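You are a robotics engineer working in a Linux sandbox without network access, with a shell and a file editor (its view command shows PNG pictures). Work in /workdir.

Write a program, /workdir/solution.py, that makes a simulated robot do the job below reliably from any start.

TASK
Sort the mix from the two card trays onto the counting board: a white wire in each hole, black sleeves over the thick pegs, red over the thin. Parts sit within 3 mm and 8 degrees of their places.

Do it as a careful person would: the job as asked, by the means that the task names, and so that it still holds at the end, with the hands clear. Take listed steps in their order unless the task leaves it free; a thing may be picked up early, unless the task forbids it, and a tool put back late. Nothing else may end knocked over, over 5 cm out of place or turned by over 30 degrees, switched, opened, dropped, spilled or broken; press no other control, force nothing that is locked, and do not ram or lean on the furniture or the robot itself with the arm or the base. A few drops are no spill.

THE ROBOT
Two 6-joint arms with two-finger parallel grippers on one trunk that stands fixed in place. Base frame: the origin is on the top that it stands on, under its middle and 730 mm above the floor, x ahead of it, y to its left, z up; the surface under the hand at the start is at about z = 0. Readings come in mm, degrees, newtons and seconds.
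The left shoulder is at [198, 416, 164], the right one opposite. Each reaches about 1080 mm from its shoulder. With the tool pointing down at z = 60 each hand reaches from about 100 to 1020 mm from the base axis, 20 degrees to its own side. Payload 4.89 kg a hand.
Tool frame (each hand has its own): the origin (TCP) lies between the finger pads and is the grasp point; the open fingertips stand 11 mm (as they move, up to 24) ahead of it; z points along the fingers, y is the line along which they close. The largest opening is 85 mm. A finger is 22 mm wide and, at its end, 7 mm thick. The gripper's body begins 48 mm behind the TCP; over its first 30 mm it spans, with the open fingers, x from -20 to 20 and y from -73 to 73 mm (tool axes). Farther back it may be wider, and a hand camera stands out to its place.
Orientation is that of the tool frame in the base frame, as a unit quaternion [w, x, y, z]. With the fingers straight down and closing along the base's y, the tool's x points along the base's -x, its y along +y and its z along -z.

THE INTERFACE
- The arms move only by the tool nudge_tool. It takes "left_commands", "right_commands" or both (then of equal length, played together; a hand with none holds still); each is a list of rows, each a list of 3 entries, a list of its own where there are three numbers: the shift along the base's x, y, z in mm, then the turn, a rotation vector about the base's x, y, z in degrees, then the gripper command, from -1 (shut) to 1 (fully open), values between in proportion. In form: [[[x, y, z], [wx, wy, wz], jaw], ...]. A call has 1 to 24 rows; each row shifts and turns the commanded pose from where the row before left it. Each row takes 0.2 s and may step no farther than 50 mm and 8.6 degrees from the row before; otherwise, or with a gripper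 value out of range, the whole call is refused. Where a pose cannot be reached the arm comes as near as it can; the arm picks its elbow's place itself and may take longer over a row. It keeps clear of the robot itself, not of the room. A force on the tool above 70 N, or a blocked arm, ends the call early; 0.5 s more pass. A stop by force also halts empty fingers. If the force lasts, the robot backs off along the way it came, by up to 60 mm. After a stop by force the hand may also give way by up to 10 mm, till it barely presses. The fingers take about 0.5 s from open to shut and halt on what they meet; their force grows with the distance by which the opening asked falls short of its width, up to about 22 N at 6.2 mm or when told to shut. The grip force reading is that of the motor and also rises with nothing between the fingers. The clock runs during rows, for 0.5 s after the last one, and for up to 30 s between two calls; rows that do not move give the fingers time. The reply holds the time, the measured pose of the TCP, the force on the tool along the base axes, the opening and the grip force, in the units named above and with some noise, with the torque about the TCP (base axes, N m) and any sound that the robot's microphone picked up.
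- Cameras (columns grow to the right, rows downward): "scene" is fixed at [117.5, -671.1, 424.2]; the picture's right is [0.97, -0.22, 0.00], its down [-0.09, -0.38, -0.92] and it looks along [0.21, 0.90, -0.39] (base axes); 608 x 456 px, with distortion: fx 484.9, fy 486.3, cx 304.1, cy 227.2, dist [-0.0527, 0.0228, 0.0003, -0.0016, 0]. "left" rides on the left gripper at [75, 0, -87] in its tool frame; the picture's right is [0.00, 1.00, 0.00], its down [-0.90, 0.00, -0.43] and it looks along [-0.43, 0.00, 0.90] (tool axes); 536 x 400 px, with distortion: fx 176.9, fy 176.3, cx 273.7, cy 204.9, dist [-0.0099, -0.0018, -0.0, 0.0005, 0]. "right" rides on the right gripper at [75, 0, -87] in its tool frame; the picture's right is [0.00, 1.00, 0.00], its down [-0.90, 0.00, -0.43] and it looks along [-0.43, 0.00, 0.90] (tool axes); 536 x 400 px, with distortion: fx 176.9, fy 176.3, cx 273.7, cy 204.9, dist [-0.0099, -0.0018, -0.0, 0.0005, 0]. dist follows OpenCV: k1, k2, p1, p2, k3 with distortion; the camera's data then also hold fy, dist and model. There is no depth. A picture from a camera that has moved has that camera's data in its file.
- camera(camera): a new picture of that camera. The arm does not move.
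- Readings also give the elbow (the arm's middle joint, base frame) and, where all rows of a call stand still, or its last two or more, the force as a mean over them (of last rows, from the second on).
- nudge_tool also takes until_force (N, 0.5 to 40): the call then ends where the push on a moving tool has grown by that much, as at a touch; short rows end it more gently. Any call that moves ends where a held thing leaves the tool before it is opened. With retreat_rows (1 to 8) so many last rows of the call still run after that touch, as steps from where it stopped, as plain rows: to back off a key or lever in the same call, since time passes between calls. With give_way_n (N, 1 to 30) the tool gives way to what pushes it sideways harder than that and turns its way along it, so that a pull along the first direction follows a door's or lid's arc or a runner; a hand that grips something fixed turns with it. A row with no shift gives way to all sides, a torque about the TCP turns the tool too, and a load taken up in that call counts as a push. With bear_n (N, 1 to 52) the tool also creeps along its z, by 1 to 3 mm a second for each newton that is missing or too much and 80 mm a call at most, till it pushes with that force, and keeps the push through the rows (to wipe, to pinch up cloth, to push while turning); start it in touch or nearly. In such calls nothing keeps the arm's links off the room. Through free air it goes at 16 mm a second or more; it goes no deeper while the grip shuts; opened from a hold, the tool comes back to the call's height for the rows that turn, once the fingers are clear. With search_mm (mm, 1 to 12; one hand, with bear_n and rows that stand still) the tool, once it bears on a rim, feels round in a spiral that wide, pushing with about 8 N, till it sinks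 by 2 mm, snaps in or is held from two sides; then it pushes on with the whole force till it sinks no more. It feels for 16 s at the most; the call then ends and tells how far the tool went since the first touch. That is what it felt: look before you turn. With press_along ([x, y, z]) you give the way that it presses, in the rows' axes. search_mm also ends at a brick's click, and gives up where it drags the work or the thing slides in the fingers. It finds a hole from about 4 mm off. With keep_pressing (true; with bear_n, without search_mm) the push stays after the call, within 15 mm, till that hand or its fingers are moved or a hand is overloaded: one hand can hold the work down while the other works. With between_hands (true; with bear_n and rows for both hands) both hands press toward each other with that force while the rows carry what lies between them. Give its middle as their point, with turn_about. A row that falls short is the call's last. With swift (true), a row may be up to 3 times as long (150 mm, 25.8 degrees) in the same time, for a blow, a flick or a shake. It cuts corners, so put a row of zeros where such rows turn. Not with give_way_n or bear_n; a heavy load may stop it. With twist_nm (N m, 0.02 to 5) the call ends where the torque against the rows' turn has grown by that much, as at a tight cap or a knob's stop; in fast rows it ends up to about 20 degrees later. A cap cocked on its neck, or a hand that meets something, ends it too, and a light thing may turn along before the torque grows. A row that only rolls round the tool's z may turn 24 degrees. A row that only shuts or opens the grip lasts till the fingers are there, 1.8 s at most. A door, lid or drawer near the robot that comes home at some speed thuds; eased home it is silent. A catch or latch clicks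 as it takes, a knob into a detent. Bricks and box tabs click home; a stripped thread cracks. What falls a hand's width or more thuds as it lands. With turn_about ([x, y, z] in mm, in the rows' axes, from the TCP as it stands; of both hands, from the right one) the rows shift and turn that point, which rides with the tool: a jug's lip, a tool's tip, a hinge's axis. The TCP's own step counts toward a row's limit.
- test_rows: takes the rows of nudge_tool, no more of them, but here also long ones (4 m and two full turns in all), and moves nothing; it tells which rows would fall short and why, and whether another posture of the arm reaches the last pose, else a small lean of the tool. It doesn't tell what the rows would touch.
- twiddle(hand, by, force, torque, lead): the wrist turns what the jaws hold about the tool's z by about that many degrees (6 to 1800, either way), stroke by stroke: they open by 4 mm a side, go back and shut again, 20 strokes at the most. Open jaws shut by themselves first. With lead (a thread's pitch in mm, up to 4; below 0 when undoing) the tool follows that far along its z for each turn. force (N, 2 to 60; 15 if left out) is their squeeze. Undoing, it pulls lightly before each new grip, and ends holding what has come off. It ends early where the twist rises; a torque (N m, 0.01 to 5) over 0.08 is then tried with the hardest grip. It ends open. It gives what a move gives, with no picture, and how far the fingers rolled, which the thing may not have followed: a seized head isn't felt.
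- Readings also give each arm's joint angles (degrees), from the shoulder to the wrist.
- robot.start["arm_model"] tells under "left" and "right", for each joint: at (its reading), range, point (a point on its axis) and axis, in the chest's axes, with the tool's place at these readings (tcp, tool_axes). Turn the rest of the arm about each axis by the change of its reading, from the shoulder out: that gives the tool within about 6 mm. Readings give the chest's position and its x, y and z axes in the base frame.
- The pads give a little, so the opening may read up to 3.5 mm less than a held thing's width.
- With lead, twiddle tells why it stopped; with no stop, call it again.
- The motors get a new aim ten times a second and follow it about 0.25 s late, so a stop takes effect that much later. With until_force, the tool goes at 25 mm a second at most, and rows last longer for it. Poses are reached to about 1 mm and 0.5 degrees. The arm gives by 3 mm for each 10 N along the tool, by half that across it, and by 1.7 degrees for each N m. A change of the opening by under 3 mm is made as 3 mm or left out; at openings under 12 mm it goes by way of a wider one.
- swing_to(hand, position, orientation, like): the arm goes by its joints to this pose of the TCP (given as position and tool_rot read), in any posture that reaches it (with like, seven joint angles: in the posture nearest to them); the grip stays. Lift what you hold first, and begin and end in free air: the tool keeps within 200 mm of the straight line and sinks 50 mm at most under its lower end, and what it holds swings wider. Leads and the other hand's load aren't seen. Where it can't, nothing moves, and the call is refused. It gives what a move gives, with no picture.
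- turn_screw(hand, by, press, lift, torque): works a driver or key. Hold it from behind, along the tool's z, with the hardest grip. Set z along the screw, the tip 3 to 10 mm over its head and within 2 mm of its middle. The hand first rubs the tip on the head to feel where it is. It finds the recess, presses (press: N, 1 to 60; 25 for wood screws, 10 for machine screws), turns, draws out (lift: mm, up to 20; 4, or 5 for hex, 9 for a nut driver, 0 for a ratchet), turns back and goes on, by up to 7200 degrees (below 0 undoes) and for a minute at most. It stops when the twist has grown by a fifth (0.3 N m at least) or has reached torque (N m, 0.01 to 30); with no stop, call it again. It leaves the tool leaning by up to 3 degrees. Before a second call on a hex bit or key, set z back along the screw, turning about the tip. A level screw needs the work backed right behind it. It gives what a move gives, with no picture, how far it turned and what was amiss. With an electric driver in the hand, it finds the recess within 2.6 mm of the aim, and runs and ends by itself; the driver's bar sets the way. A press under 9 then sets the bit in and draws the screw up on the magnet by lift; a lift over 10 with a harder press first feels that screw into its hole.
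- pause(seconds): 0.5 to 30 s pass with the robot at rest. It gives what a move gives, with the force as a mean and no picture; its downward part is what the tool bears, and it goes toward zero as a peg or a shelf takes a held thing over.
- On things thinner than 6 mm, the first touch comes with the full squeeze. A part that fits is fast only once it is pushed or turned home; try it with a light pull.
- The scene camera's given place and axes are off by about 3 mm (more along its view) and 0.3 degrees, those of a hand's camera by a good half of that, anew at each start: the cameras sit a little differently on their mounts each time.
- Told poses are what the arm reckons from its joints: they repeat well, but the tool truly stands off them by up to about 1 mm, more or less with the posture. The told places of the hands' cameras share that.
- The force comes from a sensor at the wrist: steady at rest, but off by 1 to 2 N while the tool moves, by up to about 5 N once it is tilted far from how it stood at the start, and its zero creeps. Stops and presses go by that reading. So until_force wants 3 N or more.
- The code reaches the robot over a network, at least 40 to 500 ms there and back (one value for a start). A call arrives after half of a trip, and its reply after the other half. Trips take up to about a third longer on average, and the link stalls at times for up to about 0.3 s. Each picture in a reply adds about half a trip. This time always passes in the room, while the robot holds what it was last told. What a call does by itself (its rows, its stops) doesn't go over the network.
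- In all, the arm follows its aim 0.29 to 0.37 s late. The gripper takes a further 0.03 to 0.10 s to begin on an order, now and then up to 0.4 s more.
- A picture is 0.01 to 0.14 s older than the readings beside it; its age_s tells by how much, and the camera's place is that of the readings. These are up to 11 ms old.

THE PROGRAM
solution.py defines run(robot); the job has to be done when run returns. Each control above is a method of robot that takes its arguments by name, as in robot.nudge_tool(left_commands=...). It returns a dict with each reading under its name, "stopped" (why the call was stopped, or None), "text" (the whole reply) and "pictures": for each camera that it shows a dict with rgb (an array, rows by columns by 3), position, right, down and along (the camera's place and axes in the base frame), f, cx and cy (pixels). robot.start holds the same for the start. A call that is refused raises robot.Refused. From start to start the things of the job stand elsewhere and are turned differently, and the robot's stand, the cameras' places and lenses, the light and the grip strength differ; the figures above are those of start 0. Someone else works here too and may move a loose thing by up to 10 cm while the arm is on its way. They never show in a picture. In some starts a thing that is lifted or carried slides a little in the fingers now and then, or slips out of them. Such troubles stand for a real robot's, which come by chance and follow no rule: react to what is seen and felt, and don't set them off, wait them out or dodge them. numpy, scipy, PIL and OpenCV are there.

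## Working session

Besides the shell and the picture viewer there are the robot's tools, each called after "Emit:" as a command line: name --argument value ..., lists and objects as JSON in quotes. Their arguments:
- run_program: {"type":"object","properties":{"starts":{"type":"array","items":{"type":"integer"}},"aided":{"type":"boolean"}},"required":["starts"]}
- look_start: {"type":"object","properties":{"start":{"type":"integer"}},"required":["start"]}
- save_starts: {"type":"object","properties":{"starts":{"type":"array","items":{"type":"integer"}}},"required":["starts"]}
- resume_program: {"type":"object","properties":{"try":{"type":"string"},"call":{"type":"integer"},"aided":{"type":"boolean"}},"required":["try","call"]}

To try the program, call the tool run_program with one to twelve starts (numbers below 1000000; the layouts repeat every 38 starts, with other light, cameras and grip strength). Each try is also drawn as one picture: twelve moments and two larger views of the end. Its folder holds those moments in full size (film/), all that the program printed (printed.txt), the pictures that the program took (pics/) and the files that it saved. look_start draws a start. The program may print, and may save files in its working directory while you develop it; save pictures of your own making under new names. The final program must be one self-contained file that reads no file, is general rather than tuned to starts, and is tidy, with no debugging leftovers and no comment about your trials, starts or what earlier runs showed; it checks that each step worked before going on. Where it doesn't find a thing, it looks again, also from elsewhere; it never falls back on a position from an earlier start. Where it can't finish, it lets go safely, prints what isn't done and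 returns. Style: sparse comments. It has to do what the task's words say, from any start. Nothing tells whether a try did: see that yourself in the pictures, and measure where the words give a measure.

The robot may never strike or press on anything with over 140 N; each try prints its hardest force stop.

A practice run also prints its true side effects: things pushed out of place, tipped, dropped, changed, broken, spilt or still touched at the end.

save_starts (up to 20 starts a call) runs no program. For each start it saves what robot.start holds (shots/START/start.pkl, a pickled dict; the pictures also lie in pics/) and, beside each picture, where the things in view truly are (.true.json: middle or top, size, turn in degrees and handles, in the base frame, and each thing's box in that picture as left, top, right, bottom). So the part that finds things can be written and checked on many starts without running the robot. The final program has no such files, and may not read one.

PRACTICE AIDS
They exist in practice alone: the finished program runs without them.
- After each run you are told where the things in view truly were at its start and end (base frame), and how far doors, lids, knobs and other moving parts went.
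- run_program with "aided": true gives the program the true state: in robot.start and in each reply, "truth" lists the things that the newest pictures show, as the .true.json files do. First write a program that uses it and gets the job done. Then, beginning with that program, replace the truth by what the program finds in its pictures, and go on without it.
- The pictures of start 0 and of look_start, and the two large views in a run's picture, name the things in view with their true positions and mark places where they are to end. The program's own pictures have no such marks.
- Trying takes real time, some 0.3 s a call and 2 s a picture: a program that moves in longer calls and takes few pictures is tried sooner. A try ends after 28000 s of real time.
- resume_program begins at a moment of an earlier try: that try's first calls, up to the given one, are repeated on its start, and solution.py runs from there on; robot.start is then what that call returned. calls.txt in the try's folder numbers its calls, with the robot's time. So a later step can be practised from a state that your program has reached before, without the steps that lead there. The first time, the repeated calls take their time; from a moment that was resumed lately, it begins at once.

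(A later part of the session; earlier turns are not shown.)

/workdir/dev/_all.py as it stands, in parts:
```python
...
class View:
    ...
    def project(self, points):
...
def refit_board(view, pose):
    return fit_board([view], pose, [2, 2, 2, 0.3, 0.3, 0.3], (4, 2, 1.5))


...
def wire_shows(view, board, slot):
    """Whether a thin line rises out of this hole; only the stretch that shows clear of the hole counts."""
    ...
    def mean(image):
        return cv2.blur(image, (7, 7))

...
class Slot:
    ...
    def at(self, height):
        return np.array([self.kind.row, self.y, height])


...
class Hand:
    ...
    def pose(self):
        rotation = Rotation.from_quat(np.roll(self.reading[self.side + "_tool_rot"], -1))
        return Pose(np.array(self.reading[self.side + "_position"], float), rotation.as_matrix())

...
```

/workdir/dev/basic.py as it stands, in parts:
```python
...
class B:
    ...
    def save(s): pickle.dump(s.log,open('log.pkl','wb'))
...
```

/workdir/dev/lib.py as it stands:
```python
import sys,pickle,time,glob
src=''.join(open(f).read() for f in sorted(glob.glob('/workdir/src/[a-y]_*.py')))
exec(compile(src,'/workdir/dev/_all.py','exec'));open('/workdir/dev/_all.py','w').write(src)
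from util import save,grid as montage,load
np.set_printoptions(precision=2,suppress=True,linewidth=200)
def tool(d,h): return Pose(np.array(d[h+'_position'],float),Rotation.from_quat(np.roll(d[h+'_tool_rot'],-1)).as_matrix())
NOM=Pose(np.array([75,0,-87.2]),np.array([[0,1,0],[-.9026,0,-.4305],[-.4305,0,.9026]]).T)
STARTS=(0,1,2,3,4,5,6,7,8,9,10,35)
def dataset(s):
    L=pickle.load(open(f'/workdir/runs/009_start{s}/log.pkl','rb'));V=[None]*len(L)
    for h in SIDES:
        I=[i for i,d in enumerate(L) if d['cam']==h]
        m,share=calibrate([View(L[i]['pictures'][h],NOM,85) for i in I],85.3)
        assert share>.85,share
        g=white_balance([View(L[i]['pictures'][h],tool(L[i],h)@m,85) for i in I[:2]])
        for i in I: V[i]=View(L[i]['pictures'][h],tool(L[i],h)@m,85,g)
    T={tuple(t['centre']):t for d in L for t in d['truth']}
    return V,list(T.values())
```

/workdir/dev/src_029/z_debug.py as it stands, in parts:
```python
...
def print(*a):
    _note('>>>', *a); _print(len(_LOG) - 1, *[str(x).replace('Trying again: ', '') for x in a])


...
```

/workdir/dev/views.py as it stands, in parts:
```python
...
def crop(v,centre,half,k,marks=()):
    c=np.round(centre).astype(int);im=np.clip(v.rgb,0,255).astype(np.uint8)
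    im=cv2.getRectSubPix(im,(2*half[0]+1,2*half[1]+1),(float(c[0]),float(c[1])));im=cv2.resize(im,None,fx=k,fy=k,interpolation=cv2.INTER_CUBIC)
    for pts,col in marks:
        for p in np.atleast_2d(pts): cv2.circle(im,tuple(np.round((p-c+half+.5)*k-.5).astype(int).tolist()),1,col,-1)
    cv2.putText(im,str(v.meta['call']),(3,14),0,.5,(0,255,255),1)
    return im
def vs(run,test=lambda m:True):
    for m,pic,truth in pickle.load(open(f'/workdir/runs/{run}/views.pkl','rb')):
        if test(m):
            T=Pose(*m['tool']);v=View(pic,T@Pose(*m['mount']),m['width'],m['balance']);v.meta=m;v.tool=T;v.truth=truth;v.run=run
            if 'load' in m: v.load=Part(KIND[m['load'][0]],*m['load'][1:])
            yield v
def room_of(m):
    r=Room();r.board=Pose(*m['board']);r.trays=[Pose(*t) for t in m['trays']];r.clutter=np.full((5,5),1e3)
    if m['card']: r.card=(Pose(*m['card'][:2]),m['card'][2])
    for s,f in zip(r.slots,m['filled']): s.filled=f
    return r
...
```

Emit:
run_program --starts '[19024,19063,19102,19141,19180,19219,19258,19297,19336,19375,19386,19453]'

```text
start 19024: the program ran to its end; ended at 821 s after 394 calls; force stops 0; side effects: none; picture: runs/034_start19024/film.png
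truly, at the start (base frame, mm): white wire offcut middle [359.0, 612.0, 13.0], turned 161.0 degrees; black rubber sleeve middle [421.0, 590.0, 10.0], turned 180.0 degrees; red plastic sleeve middle [400.0, 530.0, 8.0], turned 179.0 degrees; white wire offcut middle [334.0, 553.0, 13.0], turned -22.0 degrees; black rubber sleeve middle [373.0, 467.0, 10.0], turned 180.0 degrees; black rubber sleeve middle [286.0, 608.0, 10.0], turned 180.0 degrees; white wire offcut middle [314.0, 490.0, 13.0], turned 160.0 degrees; red plastic sleeve middle [257.0, 536.0, 8.0], turned 180.0 degrees; red plastic sleeve middle [277.0, -59.0, 8.0], turned 26.0 degrees; white wire offcut middle [343.0, -54.0, 13.0], turned 26.0 degrees; black rubber sleeve middle [412.0, -68.0, 10.0], turned 26.0 degrees; black rubber sleeve middle [285.0, -126.0, 10.0], turned 26.0 degrees; white wire offcut middle [354.0, -119.0, 13.0], turned -174.0 degrees; red plastic sleeve middle [422.0, -145.0, 8.0], turned 26.0 degrees; white wire offcut middle [359.0, -181.0, 13.0], turned 9.0 degrees; black rubber sleeve middle [295.0, -193.0, 10.0], turned 26.0 degrees
truly, at the end (base frame, mm): white wire offcut middle [437.0, 305.0, 43.0], turned -85.0 degrees; black rubber sleeve middle [383.0, 221.0, 29.0], turned 30.0 degrees; red plastic sleeve middle [333.0, 263.0, 26.0], turned -107.0 degrees; white wire offcut middle [437.0, 263.0, 43.0], turned -95.0 degrees; black rubber sleeve middle [383.0, 263.0, 29.0], turned -74.0 degrees; black rubber sleeve middle [383.0, 305.0, 29.0], turned -93.0 degrees; red plastic sleeve middle [333.0, 221.0, 26.0], turned 8.0 degrees; red plastic sleeve middle [333.0, 179.0, 26.0], turned 65.0 degrees; white wire offcut middle [437.0, 178.0, 43.0], turned 4.0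 degrees; black rubber sleeve middle [383.0, 137.0, 29.0], turned 73.0 degrees; black rubber sleeve middle [383.0, 179.0, 29.0], turned 76.0 degrees; white wire offcut middle [437.0, 95.0, 43.0], turned 69.0 degrees; red plastic sleeve middle [333.0, 137.0, 26.0], turned 72.0 degrees; white wire offcut middle [437.0, 137.0, 43.0], turned 98.0 degrees; black rubber sleeve middle [383.0, 95.0, 29.0], turned 73.0 degrees; card tray middle [336.0, 550.0, 10.0], turned -111.0 degrees
394 All parts are in place.
394 real 576 cpu 64

start 19063: the program ran to its end; ended at 827 s after 401 calls; force stops 0; side effects: none; picture: runs/034_start19063/film.png
truly, at the start (base frame, mm): white wire offcut middle [273.0, 583.0, 13.0], turned -144.0 degrees; black rubber sleeve middle [326.0, 621.0, 10.0], turned -125.0 degrees; red plastic sleeve middle [363.0, 570.0, 8.0], turned -125.0 degrees; white wire offcut middle [306.0, 529.0, 13.0], turned 33.0 degrees; black rubber sleeve middle [400.0, 512.0, 10.0], turned -125.0 degrees; black rubber sleeve middle [234.0, 521.0, 10.0], turned -125.0 degrees; white wire offcut middle [347.0, 476.0, 13.0], turned -145.0 degrees; red plastic sleeve middle [277.0, 456.0, 8.0], turned -125.0 degrees; red plastic sleeve middle [304.0, -130.0, 8.0], turned 43.0 degrees; white wire offcut middle [366.0, -106.0, 13.0], turned 44.0 degrees; black rubber sleeve middle [435.0, -99.0, 10.0], turned 43.0 degrees; black rubber sleeve middle [331.0, -192.0, 10.0], turned 43.0 degrees; white wire offcut middle [395.0, -165.0, 13.0], turned -157.0 degrees; red plastic sleeve middle [468.0, -169.0, 8.0], turned 44.0 degrees; white wire offcut middle [418.0, -223.0, 13.0], turned 26.0 degrees; black rubber sleeve middle [360.0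, -254.0, 10.0], turned 43.0 degrees
truly, at the end (base frame, mm): white wire offcut middle [437.0, 264.0, 43.0], turned -92.0 degrees; black rubber sleeve middle [383.0, 263.0, 29.0], turned -74.0 degrees; red plastic sleeve middle [333.0, 263.0, 26.0], turned -82.0 degrees; white wire offcut middle [436.0, 220.0, 43.0], turned 22.0 degrees; black rubber sleeve middle [383.0, 221.0, 29.0], turned 18.0 degrees; black rubber sleeve middle [383.0, 305.0, 29.0], turned -81.0 degrees; white wire offcut middle [437.0, 305.0, 43.0], turned -81.0 degrees; red plastic sleeve middle [333.0, 220.0, 26.0], turned -83.0 degrees; red plastic sleeve middle [333.0, 179.0, 26.0], turned 88.0 degrees; white wire offcut middle [436.0, 94.0, 43.0], turned 68.0 degrees; black rubber sleeve middle [383.0, 95.0, 29.0], turned 69.0 degrees; black rubber sleeve middle [383.0, 179.0, 29.0], turned 68.0 degrees; white wire offcut middle [438.0, 180.0, 43.0], turned 6.0 degrees; red plastic sleeve middle [333.0, 137.0, 26.0], turned 68.0 degrees; white wire offcut middle [437.0, 137.0, 43.0], turned 1.0 degrees; black rubber sleeve middle [383.0, 137.0, 29.0], turned 3.0 degrees
401 All parts are in place.
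401 real 587 cpu 66

start 19102: the program ran to its end; ended at 823 s after 409 calls; force stops 0; side effects: none; picture: runs/034_start19102/film.png
truly, at the start (base frame, mm): white wire offcut middle [296.0, 555.0, 13.0], turned -165.0 degrees; black rubber sleeve middle [359.0, 572.0, 10.0], turned -146.0 degrees; red plastic sleeve middle [376.0, 510.0, 8.0], turned -146.0 degrees; white wire offcut middle [308.0, 492.0, 13.0], turned 13.0 degrees; black rubber sleeve middle [390.0, 444.0, 10.0], turned -146.0 degrees; black rubber sleeve middle [238.0, 510.0, 10.0], turned -146.0 degrees; white wire offcut middle [327.0, 429.0, 13.0], turned -165.0 degrees; red plastic sleeve middle [255.0, 434.0, 8.0], turned -146.0 degrees; red plastic sleeve middle [240.0, -4.0, 8.0], turned 6.0 degrees; white wire offcut middle [304.0, -23.0, 13.0], turned 6.0 degrees; black rubber sleeve middle [363.0, -59.0, 10.0], turned 6.0 degrees; black rubber sleeve middle [224.0, -71.0, 10.0], turned 6.0 degrees; white wire offcut middle [291.0, -88.0, 13.0], turned 166.0 degrees; red plastic sleeve middle [347.0, -135.0, 8.0], turned 6.0 degrees; white wire offcut middle [274.0, -148.0, 13.0], turned -11.0 degrees; black rubber sleeve middle [210.0, -137.0, 10.0], turned 6.0 degrees
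truly, at the end (base frame, mm): white wire offcut middle [436.0, 262.0, 43.0], turned -90.0 degrees; black rubber sleeve middle [383.0, 263.0, 29.0], turned -73.0 degrees; red plastic sleeve middle [333.0, 262.0, 26.0], turned -79.0 degrees; white wire offcut middle [438.0, 306.0, 43.0], turned -85.0 degrees; black rubber sleeve middle [383.0, 221.0, 29.0], turned 41.0 degrees; black rubber sleeve middle [383.0, 305.0, 29.0], turned -89.0 degrees; white wire offcut middle [437.0, 221.0, 43.0], turned 19.0 degrees; red plastic sleeve middle [333.0, 221.0, 26.0], turned 38.0 degrees; red plastic sleeve middle [333.0, 179.0, 26.0], turned 85.0 degrees; white wire offcut middle [437.0, 94.0, 43.0], turned 69.0 degrees; black rubber sleeve middle [383.0, 179.0, 29.0], turned 56.0 degrees; black rubber sleeve middle [383.0, 137.0, 29.0], turned 75.0 degrees; white wire offcut middle [436.0, 136.0, 43.0], turned 69.0 degrees; red plastic sleeve middle [333.0, 137.0, 26.0], turned 75.0 degrees; white wire offcut middle [437.0, 179.0, 43.0], turned 6.0 degrees; black rubber sleeve middle [383.0, 95.0, 29.0], turned 70.0 degrees
140 the white wire doesn't show in its place.
409 All parts are in place.
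409 real 598 cpu 72

start 19141: the program ran to its end; ended at 918 s after 432 calls; force stops 0; side effects: none; picture: runs/034_start19141/film.png
truly, at the start (base frame, mm): white wire offcut middle [379.0, 606.0, 13.0], turned 155.0 degrees; black rubber sleeve middle [437.0, 578.0, 10.0], turned 174.0 degrees; red plastic sleeve middle [410.0, 520.0, 8.0], turned 174.0 degrees; white wire offcut middle [347.0, 550.0, 13.0], turned -28.0 degrees; black rubber sleeve middle [377.0, 460.0, 10.0], turned 174.0 degrees; black rubber sleeve middle [305.0, 609.0, 10.0], turned 174.0 degrees; white wire offcut middle [320.0, 489.0, 13.0], turned 154.0 degrees; red plastic sleeve middle [269.0, 540.0, 8.0], turned 174.0 degrees; red plastic sleeve middle [327.0, -31.0, 8.0], turned 3.0 degrees; white wire offcut middle [389.0, -53.0, 13.0], turned 3.0 degrees; black rubber sleeve middle [447.0, -92.0, 10.0], turned 3.0 degrees; black rubber sleeve middle [307.0, -96.0, 10.0], turned 3.0 degrees; white wire offcut middle [373.0, -117.0, 13.0], turned 163.0 degrees; red plastic sleeve middle [426.0, -167.0, 8.0], turned 3.0 degrees; white wire offcut middle [353.0, -176.0, 13.0], turned -14.0 degrees; black rubber sleeve middle [290.0, -162.0, 10.0], turned 3.0 degrees
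truly, at the end (base frame, mm): 
262 no room to take the black sleeve.
290 no room to take the black sleeve.
432 All parts are in place.
432 real 642 cpu 74

start 19180: the program ran to its end; ended at 781 s after 386 calls; force stops 0; side effects: none; picture: runs/034_start19180/film.png
truly, at the start (base frame, mm): white wire offcut middle [288.0, 571.0, 13.0], turned -150.0 degrees; black rubber sleeve middle [344.0, 604.0, 10.0], turned -131.0 degrees; red plastic sleeve middle [377.0, 548.0, 8.0], turned -131.0 degrees; white wire offcut middle [316.0, 513.0, 13.0], turned 27.0 degrees; black rubber sleeve middle [407.0, 488.0, 10.0], turned -131.0 degrees; black rubber sleeve middle [243.0, 512.0, 10.0], turned -131.0 degrees; white wire offcut middle [351.0, 457.0, 13.0], turned -151.0 degrees; red plastic sleeve middle [280.0, 443.0, 8.0], turned -131.0 degrees; red plastic sleeve middle [275.0, -40.0, 8.0], turned 10.0 degrees; white wire offcut middle [340.0, -53.0, 13.0], turned 11.0 degrees; black rubber sleeve middle [402.0, -85.0, 10.0], turned 10.0 degrees; black rubber sleeve middle [264.0, -107.0, 10.0], turned 10.0 degrees; white wire offcut middle [332.0, -119.0, 13.0], turned 171.0 degrees; red plastic sleeve middle [392.0, -162.0, 8.0], turned 11.0 degrees; white wire offcut middle [320.0, -180.0, 13.0], turned -7.0 degrees; black rubber sleeve middle [255.0, -174.0, 10.0], turned 10.0 degrees
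truly, at the end (base frame, mm): white wire offcut middle [438.0, 220.0, 43.0], turned 21.0 degrees; black rubber sleeve middle [383.0, 263.0, 29.0], turned -86.0 degrees; red plastic sleeve middle [333.0, 221.0, 26.0], turned 40.0 degrees; white wire offcut middle [437.0, 304.0, 43.0], turned -84.0 degrees; black rubber sleeve middle [383.0, 221.0, 29.0], turned 27.0 degrees; black rubber sleeve middle [383.0, 305.0, 29.0], turned -104.0 degrees; white wire offcut middle [437.0, 263.0, 43.0], turned -103.0 degrees; red plastic sleeve middle [333.0, 263.0, 26.0], turned -87.0 degrees; red plastic sleeve middle [333.0, 179.0, 26.0], turned 68.0 degrees; white wire offcut middle [437.0, 136.0, 43.0], turned 0.0 degrees; black rubber sleeve middle [383.0, 137.0, 29.0], turned 72.0 degrees; black rubber sleeve middle [383.0, 179.0, 29.0], turned 80.0 degrees; white wire offcut middle [437.0, 179.0, 43.0], turned 5.0 degrees; red plastic sleeve middle [333.0, 137.0, 26.0], turned 88.0 degrees; white wire offcut middle [437.0, 95.0, 43.0], turned 68.0 degrees; black rubber sleeve middle [383.0, 95.0, 29.0], turned 76.0 degrees
386 All parts are in place.
386 real 567 cpu 68

start 19219: the program ran to its end; ended at 778 s after 398 calls; force stops 0; side effects: none; picture: runs/034_start19219/film.png
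truly, at the start (base frame, mm): white wire offcut middle [384.0, 564.0, 13.0], turned -174.0 degrees; black rubber sleeve middle [449.0, 571.0, 10.0], turned -155.0 degrees; red plastic sleeve middle [455.0, 508.0, 8.0], turned -155.0 degrees; white wire offcut middle [386.0, 500.0, 13.0], turned 3.0 degrees; black rubber sleeve middle [458.0, 440.0, 10.0], turned -155.0 degrees; black rubber sleeve middle [319.0, 529.0, 10.0], turned -155.0 degrees; white wire offcut middle [395.0, 435.0, 13.0], turned -175.0 degrees; red plastic sleeve middle [324.0, 452.0, 8.0], turned -155.0 degrees; red plastic sleeve middle [191.0, -77.0, 8.0], turned 38.0 degrees; white wire offcut middle [255.0, -59.0, 13.0], turned 38.0 degrees; black rubber sleeve middle [325.0, -58.0, 10.0], turned 38.0 degrees; black rubber sleeve middle [213.0, -141.0, 10.0], turned 38.0 degrees; white wire offcut middle [279.0, -120.0, 13.0], turned -162.0 degrees; red plastic sleeve middle [351.0, -131.0, 8.0], turned 38.0 degrees; white wire offcut middle [296.0, -180.0, 13.0], turned 21.0 degrees; black rubber sleeve middle [236.0, -205.0, 10.0], turned 38.0 degrees
truly, at the end (base frame, mm): white wire offcut middle [437.0, 263.0, 43.0], turned -95.0 degrees; black rubber sleeve middle [383.0, 263.0, 29.0], turned -76.0 degrees; red plastic sleeve middle [333.0, 263.0, 26.0], turned -92.0 degrees; black rubber sleeve middle [383.0, 221.0, 29.0], turned 52.0 degrees; black rubber sleeve middle [383.0, 305.0, 29.0], turned -79.0 degrees; white wire offcut middle [437.0, 306.0, 43.0], turned -88.0 degrees; red plastic sleeve middle [333.0, 221.0, 26.0], turned 38.0 degrees; red plastic sleeve middle [333.0, 179.0, 26.0], turned 77.0 degrees; white wire offcut middle [436.0, 137.0, 43.0], turned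 0.0 degrees; black rubber sleeve middle [383.0, 137.0, 29.0], turned 77.0 degrees; black rubber sleeve middle [383.0, 179.0, 29.0], turned 67.0 degrees; red plastic sleeve middle [333.0, 137.0, 26.0], turned 83.0 degrees; white wire offcut middle [437.0, 94.0, 43.0], turned 70.0 degrees; black rubber sleeve middle [383.0, 95.0, 29.0], turned 74.0 degrees; card tray middle [387.0, 499.0, 10.0], turned -86.0 degrees; card tray middle [276.0, -117.0, 10.0], turned -71.0 degrees
398 All parts are in place.
398 real 575 cpu 69

start 19258: the program ran to its end; ended at 844 s after 445 calls; force stops 0; side effects: none; picture: runs/034_start19258/film.png
truly, at the start (base frame, mm): white wire offcut middle [295.0, 614.0, 13.0], turned -149.0 degrees; black rubber sleeve middle [351.0, 648.0, 10.0], turned -130.0 degrees; red plastic sleeve middle [384.0, 593.0, 8.0], turned -130.0 degrees; white wire offcut middle [324.0, 557.0, 13.0], turned 28.0 degrees; black rubber sleeve middle [415.0, 532.0, 10.0], turned -130.0 degrees; black rubber sleeve middle [251.0, 556.0, 10.0], turned -130.0 degrees; white wire offcut middle [359.0, 501.0, 13.0], turned -150.0 degrees; red plastic sleeve middle [288.0, 487.0, 8.0], turned -130.0 degrees; red plastic sleeve middle [312.0, -77.0, 8.0], turned 25.0 degrees; white wire offcut middle [378.0, -74.0, 13.0], turned 26.0 degrees; black rubber sleeve middle [446.0, -88.0, 10.0], turned 25.0 degrees; black rubber sleeve middle [319.0, -145.0, 10.0], turned 25.0 degrees; white wire offcut middle [388.0, -139.0, 13.0], turned -174.0 degrees; red plastic sleeve middle [456.0, -165.0, 8.0], turned 26.0 degrees; white wire offcut middle [392.0, -201.0, 13.0], turned 8.0 degrees; black rubber sleeve middle [328.0, -212.0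, 10.0], turned 25.0 degrees
truly, at the end (base frame, mm): 
251 the black sleeve isn't in its place.
293 no room to take the black sleeve.
445 All parts are in place.
445 real 626 cpu 84

start 19297: the program ran to its end; ended at 795 s after 390 calls; force stops 0; side effects: none; picture: runs/034_start19297/film.png
truly, at the start (base frame, mm): white wire offcut middle [439.0, 615.0, 13.0], turned -177.0 degrees; black rubber sleeve middle [504.0, 618.0, 10.0], turned -158.0 degrees; red plastic sleeve middle [507.0, 554.0, 8.0], turned -158.0 degrees; white wire offcut middle [437.0, 551.0, 13.0], turned 0.0 degrees; black rubber sleeve middle [507.0, 486.0, 10.0], turned -158.0 degrees; black rubber sleeve middle [373.0, 583.0, 10.0], turned -158.0 degrees; white wire offcut middle [443.0, 485.0, 13.0], turned -178.0 degrees; red plastic sleeve middle [374.0, 505.0, 8.0], turned -158.0 degrees; red plastic sleeve middle [296.0, -32.0, 8.0], turned 24.0 degrees; white wire offcut middle [362.0, -30.0, 13.0], turned 25.0 degrees; black rubber sleeve middle [430.0, -45.0, 10.0], turned 24.0 degrees; black rubber sleeve middle [301.0, -100.0, 10.0], turned 24.0 degrees; white wire offcut middle [370.0, -95.0, 13.0], turned -176.0 degrees; red plastic sleeve middle [438.0, -123.0, 8.0], turned 24.0 degrees; white wire offcut middle [373.0, -157.0, 13.0], turned 7.0 degrees; black rubber sleeve middle [308.0, -167.0, 10.0], turned 24.0 degrees
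truly, at the end (base frame, mm): 
89 the white wire doesn't show in its place.
390 All parts are in place.
390 real 589 cpu 73

start 19336: the program ran to its end; ended at 824 s after 416 calls; force stops 0; side effects: none; picture: runs/034_start19336/film.png
truly, at the start (base frame, mm): white wire offcut middle [391.0, 604.0, 13.0], turned 162.0 degrees; black rubber sleeve middle [453.0, 584.0, 10.0], turned -179.0 degrees; red plastic sleeve middle [433.0, 523.0, 8.0], turned -179.0 degrees; white wire offcut middle [366.0, 545.0, 13.0], turned -21.0 degrees; black rubber sleeve middle [408.0, 460.0, 10.0], turned -179.0 degrees; black rubber sleeve middle [318.0, 598.0, 10.0], turned -179.0 degrees; white wire offcut middle [348.0, 481.0, 13.0], turned 161.0 degrees; red plastic sleeve middle [290.0, 525.0, 8.0], turned -179.0 degrees; red plastic sleeve middle [211.0, -13.0, 8.0], turned 7.0 degrees; white wire offcut middle [275.0, -31.0, 13.0], turned 7.0 degrees; black rubber sleeve middle [335.0, -66.0, 10.0], turned 7.0 degrees; black rubber sleeve middle [196.0, -79.0, 10.0], turned 7.0 degrees; white wire offcut middle [263.0, -96.0, 13.0], turned 167.0 degrees; red plastic sleeve middle [319.0, -143.0, 8.0], turned 7.0 degrees; white wire offcut middle [247.0, -156.0, 13.0], turned -11.0 degrees; black rubber sleeve middle [183.0, -146.0, 10.0], turned 7.0 degrees
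truly, at the end (base frame, mm): white wire offcut middle [437.0, 305.0, 43.0], turned -85.0 degrees; black rubber sleeve middle [383.0, 221.0, 29.0], turned 19.0 degrees; red plastic sleeve middle [333.0, 263.0, 26.0], turned -77.0 degrees; black rubber sleeve middle [383.0, 263.0, 29.0], turned -134.0 degrees; black rubber sleeve middle [383.0, 305.0, 29.0], turned -73.0 degrees; white wire offcut middle [437.0, 263.0, 43.0], turned -95.0 degrees; red plastic sleeve middle [333.0, 221.0, 26.0], turned -84.0 degrees; red plastic sleeve middle [333.0, 179.0, 26.0], turned 76.0 degrees; white wire offcut middle [438.0, 96.0, 43.0], turned 70.0 degrees; black rubber sleeve middle [383.0, 179.0, 29.0], turned 71.0 degrees; black rubber sleeve middle [383.0, 137.0, 29.0], turned 76.0 degrees; white wire offcut middle [437.0, 137.0, 43.0], turned 73.0 degrees; red plastic sleeve middle [333.0, 137.0, 26.0], turned 84.0 degrees; black rubber sleeve middle [383.0, 95.0, 29.0], turned 74.0 degrees; card tray middle [369.0, 542.0, 10.0], turned -110.0 degrees; card tray middle [263.0, -92.0, 10.0], turned -102.0 degrees
326 the left hand fell short.
416 All parts are in place.
416 real 589 cpu 72

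start 19375: the program ran to its end; ended at 749 s after 383 calls; force stops 0; side effects: none; picture: runs/034_start19375/film.png
truly, at the start (base frame, mm): white wire offcut middle [389.0, 597.0, 13.0], turned -170.0 degrees; black rubber sleeve middle [453.0, 608.0, 10.0], turned -151.0 degrees; red plastic sleeve middle [464.0, 544.0, 8.0], turned -151.0 degrees; white wire offcut middle [395.0, 533.0, 13.0], turned 7.0 degrees; black rubber sleeve middle [471.0, 477.0, 10.0], turned -151.0 degrees; black rubber sleeve middle [326.0, 557.0, 10.0], turned -151.0 degrees; white wire offcut middle [408.0, 468.0, 13.0], turned -171.0 degrees; red plastic sleeve middle [336.0, 480.0, 8.0], turned -151.0 degrees; red plastic sleeve middle [289.0, -34.0, 8.0], turned -1.0 degrees; white wire offcut middle [350.0, -60.0, 13.0], turned 0.0 degrees; black rubber sleeve middle [405.0, -103.0, 10.0], turned -1.0 degrees; black rubber sleeve middle [265.0, -98.0, 10.0], turned -1.0 degrees; white wire offcut middle [330.0, -123.0, 13.0], turned 159.0 degrees; red plastic sleeve middle [380.0, -177.0, 8.0], turned -1.0 degrees; white wire offcut middle [306.0, -180.0, 13.0], turned -18.0 degrees; black rubber sleeve middle [243.0, -162.0, 10.0], turned -1.0 degrees
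truly, at the end (base frame, mm): 
383 All parts are in place.
383 real 548 cpu 68

start 19386: the program ran to its end; ended at 906 s after 423 calls; force stops 0; side effects: none; picture: runs/034_start19386/film.png
truly, at the start (base frame, mm): white wire offcut middle [520.0, 488.0, 13.0], turned 126.0 degrees; black rubber sleeve middle [559.0, 436.0, 10.0], turned 145.0 degrees; red plastic sleeve middle [507.0, 398.0, 8.0], turned 145.0 degrees; white wire offcut middle [466.0, 455.0, 13.0], turned -56.0 degrees; black rubber sleeve middle [450.0, 361.0, 10.0], turned 145.0 degrees; black rubber sleeve middle [457.0, 527.0, 10.0], turned 145.0 degrees; white wire offcut middle [414.0, 414.0, 13.0], turned 126.0 degrees; red plastic sleeve middle [392.0, 483.0, 8.0], turned 145.0 degrees; white wire offcut middle [209.0, -97.0, 13.0], turned -11.0 degrees; black rubber sleeve middle [254.0, -150.0, 10.0], turned -12.0 degrees; black rubber sleeve middle [118.0, -118.0, 10.0], turned -12.0 degrees; red plastic sleeve middle [216.0, -217.0, 8.0], turned -11.0 degrees; black rubber sleeve middle [85.0, -178.0, 10.0], turned -12.0 degrees; leaflet middle [594.0, 28.0, 133.0], turned -134.0 degrees; card tray middle [465.0, 452.0, 10.0], turned -145.0 degrees
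truly, at the end (base frame, mm): 
423 All parts are in place.
423 real 667 cpu 88

start 19453: the program ran to its end; ended at 871 s after 403 calls; force stops 0; side effects: none; picture: runs/034_start19453/film.png
truly, at the start (base frame, mm): white wire offcut middle [551.0, 493.0, 13.0], turned 118.0 degrees; black rubber sleeve middle [581.0, 435.0, 10.0], turned 137.0 degrees; red plastic sleeve middle [525.0, 405.0, 8.0], turned 137.0 degrees; white wire offcut middle [492.0, 467.0, 13.0], turned -65.0 degrees; black rubber sleeve middle [463.0, 377.0, 10.0], turned 137.0 degrees; black rubber sleeve middle [494.0, 540.0, 10.0], turned 137.0 degrees; white wire offcut middle [435.0, 435.0, 13.0], turned 117.0 degrees; red plastic sleeve middle [424.0, 506.0, 8.0], turned 137.0 degrees; red plastic sleeve middle [188.0, -38.0, 8.0], turned -28.0 degrees; white wire offcut middle [230.0, -89.0, 13.0], turned -28.0 degrees; black rubber sleeve middle [259.0, -152.0, 10.0], turned -28.0 degrees; black rubber sleeve middle [138.0, -83.0, 10.0], turned -28.0 degrees; white wire offcut middle [183.0, -135.0, 13.0], turned 132.0 degrees; red plastic sleeve middle [202.0, -206.0, 8.0], turned -28.0 degrees; white wire offcut middle [135.0, -175.0, 13.0], turned -46.0 degrees; black rubber sleeve middle [88.0, -130.0, 10.0], turned -28.0 degrees
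truly, at the end (base frame, mm): white wire offcut middle [551.0, 493.0, 13.0], turned 118.0 degrees; black rubber sleeve middle [356.0, 168.0, 29.0], turned -113.0 degrees; red plastic sleeve middle [321.0, 204.0, 26.0], turned -101.0 degrees; white wire offcut middle [453.0, 189.0, 43.0], turned -110.0 degrees; black rubber sleeve middle [386.0, 198.0, 29.0], turned -129.0 degrees; black rubber sleeve middle [416.0, 228.0, 29.0], turned -99.0 degrees; white wire offcut middle [394.0, 131.0, 43.0], turned -135.0 degrees; red plastic sleeve middle [351.0, 233.0, 26.0], turned -97.0 degrees; red plastic sleeve middle [261.0, 144.0, 26.0], turned -131.0 degrees; white wire offcut middle [365.0, 101.0, 43.0], turned -91.0 degrees; black rubber sleeve middle [327.0, 139.0, 29.0], turned -90.0 degrees; black rubber sleeve middle [267.0, 79.0, 29.0], turned -159.0 degrees; white wire offcut middle [305.0, 40.0, 43.0], turned 31.0 degrees; red plastic sleeve middle [291.0, 174.0, 26.0], turned 68.0 degrees; white wire offcut middle [335.0, 71.0, 43.0], turned 74.0 degrees; black rubber sleeve middle [297.0, 109.0, 29.0], turned -143.0 degrees
67 the white wire doesn't show in its place.
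260 no room to take the black sleeve.
403 All parts are in place.
403 real 630 cpu 91
```

```bash
cd /workdir; grep -v "^\[[0-9]* [0-9]*s\]    " runs/034_start19453/notes.txt | cut -c1-200 | head -26; grep INSPECT runs/034_start19453/notes.txt; cd dev; cat > t33.py <<'E'
from views import *
run=sys.argv[1];ims=[]
for v in vs(run,lambda m:m['fn']=='look_down' and 150<m['tool'][0][2]<250):
    room=room_of(v.meta);b,sh=refit_board(v,room.board);o=[]
    for s in room.slots[:6]:
        r=wire_shows(v,b,s);sight=b(s.at(34))-v.pose.p;o.append(f"{'Y' if r else 'n'}{wire_shows.debug:.2f}/{-sight[2]/np.linalg.norm(sight[:2]):.1f}")
    print(v.meta['call'],v.side if hasattr(v,'side') else v.meta['side'],round(sh,2),*o)
    pts=np.array([b(s.at(34)) for s in room.slots[:6]]);px=v.project(pts)
    ims.append(crop(v,px.mean(0),(90,90),3,[(px,(255,0,0))]))
save('a',montage(ims,3))
E
python3 t33.py 034_start19453
```

```text
[23 40s] SCAN [491. 463.   0.] [3, 3, 2] 
[26 48s] SCAN [ 185. -132.    0.] [6, 6, 4] 
[26 48s] SURVEY [335.01 159.23   0.02] -45.0 share=0.71 (array([492.47, 108.67,   0.  ]), -45, np.float64(215.0)) [array([ 74.1 ,  -0.45, -86.39]), array([ 76.55,   0.  , -88.18])]
[34 65s] PICK r white [230. -88.  13.] az -63 lean 34 hold 26 w 2.4/23.3 error=0.0 along 0.0 side 0.0
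[45 88s]   PLACE azimuth=-45 miss=[ -0.12   0.41 -10.74] y -21.0 board [ 0.01  0.23 -0.36] seat 1.6799999475479126 
[54 109s] PICK r white [ 135. -175.   13.] az 152 lean 34 hold 23 w 2.4/23.1 error=0.0 along 0.0 side 0.0
[67 140s]   PLACE azimuth=120 miss=[ -0.31   0.16 -13.61] y -63.0 board [-0.33  0.44  0.36] seat 0.15000000596046448 
[67 140s] >>> Trying again: the white wire doesn't show in its place.
[71 156s] SCAN [286. 124.   0.] [5, 6, 4] []
[73 160s] SCAN [370. 209.   0.] [5, 6, 4] []
[75 163s] SCAN [307. 188.   0.] [5, 6, 4] []
[75 163s] INSPECT 0110100000000000
[78 172s] SCAN [ 135. -175.   13.] [4, 6, 4] []
[87 194s] PICK r white [ 184. -135.   13.] az 136 lean 34 hold 23 w 2.4/23.5 error=0.0 along 0.0 side 0.0
[100 225s]   PLACE azimuth=75 miss=[ -0.15   0.22 -12.24] y -105.0 board [-0.16  0.97 -0.28] seat 0.550000011920929 
[110 253s] PICK l white [435. 433.  13.] az 123 lean 34 hold 23 w 2.4/23.3 error=0.0 along 0.0 side 0.0
[122 276s]   PLACE azimuth=-90 miss=[  0.07  -0.45 -13.74] y 21.0 board [-0.54  0.6  -0.83] seat 1.190000057220459 
[130 294s] PICK l white [492. 466.  13.] az 104 lean 34 hold 23 w 2.4/23.0 error=0.0 along 0.0 side 0.0
[142 317s]   PLACE azimuth=-65 miss=[  0.3   -0.18 -13.93] y 105.0 board [-0.91 -0.29  0.57] seat 0.9200000166893005 
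[151 334s] PICK l black [583. 434.  10.] az 48 lean 34 hold 9 w 10.8/1.7 error=-0.24 along 0.0 side 0.0
[165 359s]   PLACE azimuth=-60 miss=[ 0.1  -1.33 -9.73] y 21.0 board [-0.38  0.32 -0.56] seat [0.63 0.94 0.24] 
[174 376s] PICK l black [465. 376.  10.] az 12 lean 28 hold 9 w 10.5/2.8 error=0.04 along 0.0 side 0.0
[185 397s]   PLACE azimuth=-65 miss=[ 0.04 -0.87 -9.63] y 63.0 board [-1.14 -0.57 -0.52] seat [0.6  0.93 0.8 ] 
[194 416s] PICK l black [496. 538.  10.] az 175 lean 34 hold 9 w 10.8/1.3 error=-0.25 along 0.0 side 0.0
[207 439s]   PLACE azimuth=-55 miss=[ 0.03 -0.65 -9.04] y 105.0 board [-0.62 -0.28 -0.63] seat [0.59 0.93 0.54] 
[219 470s] PICK r black [ 258. -153.   10.] az -6 lean 34 hold 9 w 10.8/2.0 error=-0.05 along 0.0 side 0.0
[75 163s] INSPECT 0110100000000000
[402 866s] INSPECT 1111111111111111
71 left 0.81 n0.06/2.6 Y1.36/2.8 Y1.11/2.4 n0.03/1.9 Y0.54/1.5 n0.00/1.2
73 left 0.84 n0.02/1.4 Y1.42/1.7 Y1.41/2.2 n0.09/2.7 n0.04/2.8 n0.00/2.3
75 left 0.82 n0.07/1.6 Y1.32/1.9 Y1.51/2.1 n0.00/2.0 n0.00/1.7 n0.05/1.5
398 left 0.76 Y1.56/2.6 Y1.42/2.8 Y0.98/2.4 Y0.63/1.9 Y0.19/1.5 Y0.26/1.2
400 left 0.82 Y1.33/1.4 Y1.44/1.7 Y1.45/2.2 Y1.45/2.7 n0.04/2.7 Y0.93/2.3
402 left 0.83 Y1.36/1.6 Y1.09/1.9 Y1.31/2.1 Y1.09/2.0 n0.13/1.7 Y0.37/1.5
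```

View /workdir/v/a.png

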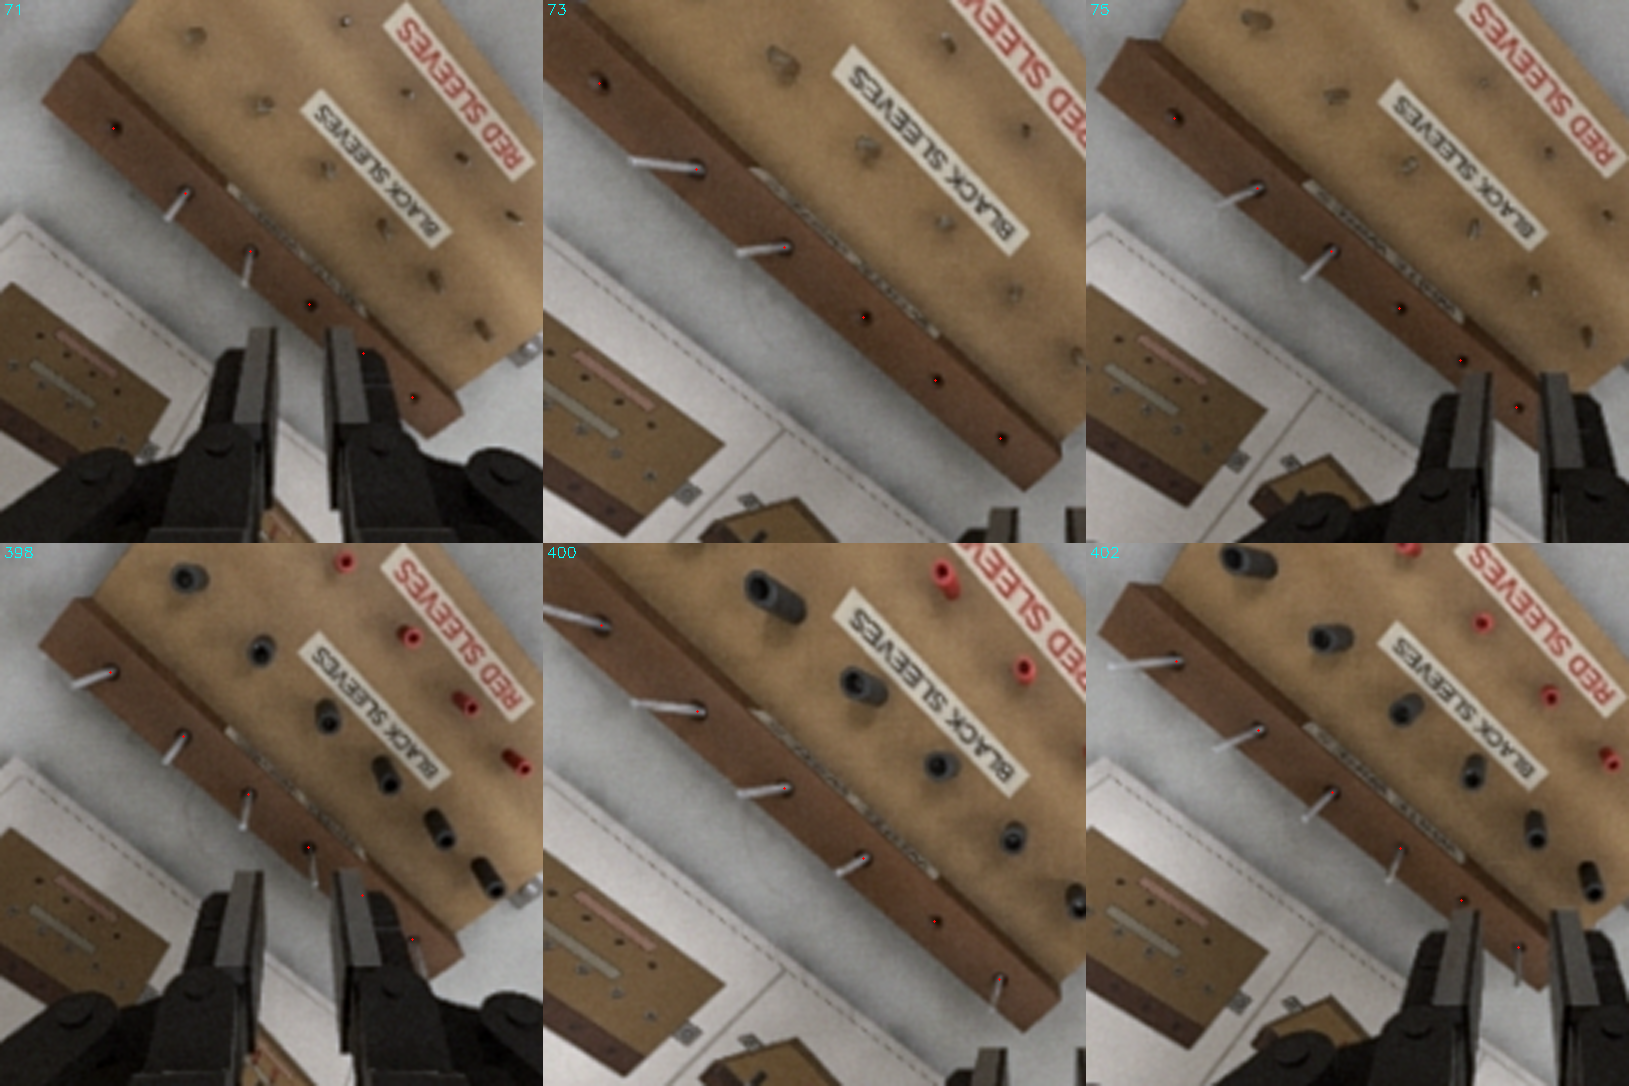

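```bash
cd /workdir; ls; ls dev; wc -l src/*.py; cat dev/build.sh; cat dev/ed.py
```

```text
__pycache__
dev
pics
runs
shots
solution.py
src
start0
v
_all.py
basic.py
build.sh
bundle.py
cal0.pkl
calls.py
cards.pkl
drops.py
e1.py
ed.py
ext.py
flip.py
good_final_a.py
kin0.py
lib.py
m.py
m1.py
m2.py
m3.py
m4.py
mkprobe.py
poses.pkl
quant.py
selfc.py
show.py
solution_debug_017.py
src_017
src_029
t1.py
t10.py
t11.py
t12.py
t13.py
t14.py
t15.py
t16.py
t17.py
t18.py
t19.py
t2.py
t20.py
t21.py
t22.py
t23.py
t24.py
t25.py
t26.py
t27.py
t28.py
t29.py
t3.py
t30.py
t31.py
t32.py
t33.py
t4.py
t5.py
t6.py
t7.py
t8.py
t9.py
track.py
util.py
views.py
ws.pkl
  151 src/a_geometry.py
   54 src/b_things.py
  478 src/c_vision.py
  245 src/d_room.py
  171 src/e_hand.py
  538 src/f_job.py
  161 src/z_debug.py
 1798 total
#!/bin/sh
# build.sh [final]
cd /workdir
if [ "$1" = final ]; then cat src/[a-y]_*.py > solution.py; else cat src/[a-z]_*.py > solution.py; fi
python -m py_compile solution.py && wc -l solution.py
def sub(path, old, new, count=1):
    s=open(path).read(); assert old in s, (path, old); open(path,'w').write(s.replace(old,new,count))
def between(path, a, b, new):
    s=open(path).read(); i=s.index(a); j=s.index(b,i) if b else len(s); open(path,'w').write(s[:i]+new+s[j:])
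```

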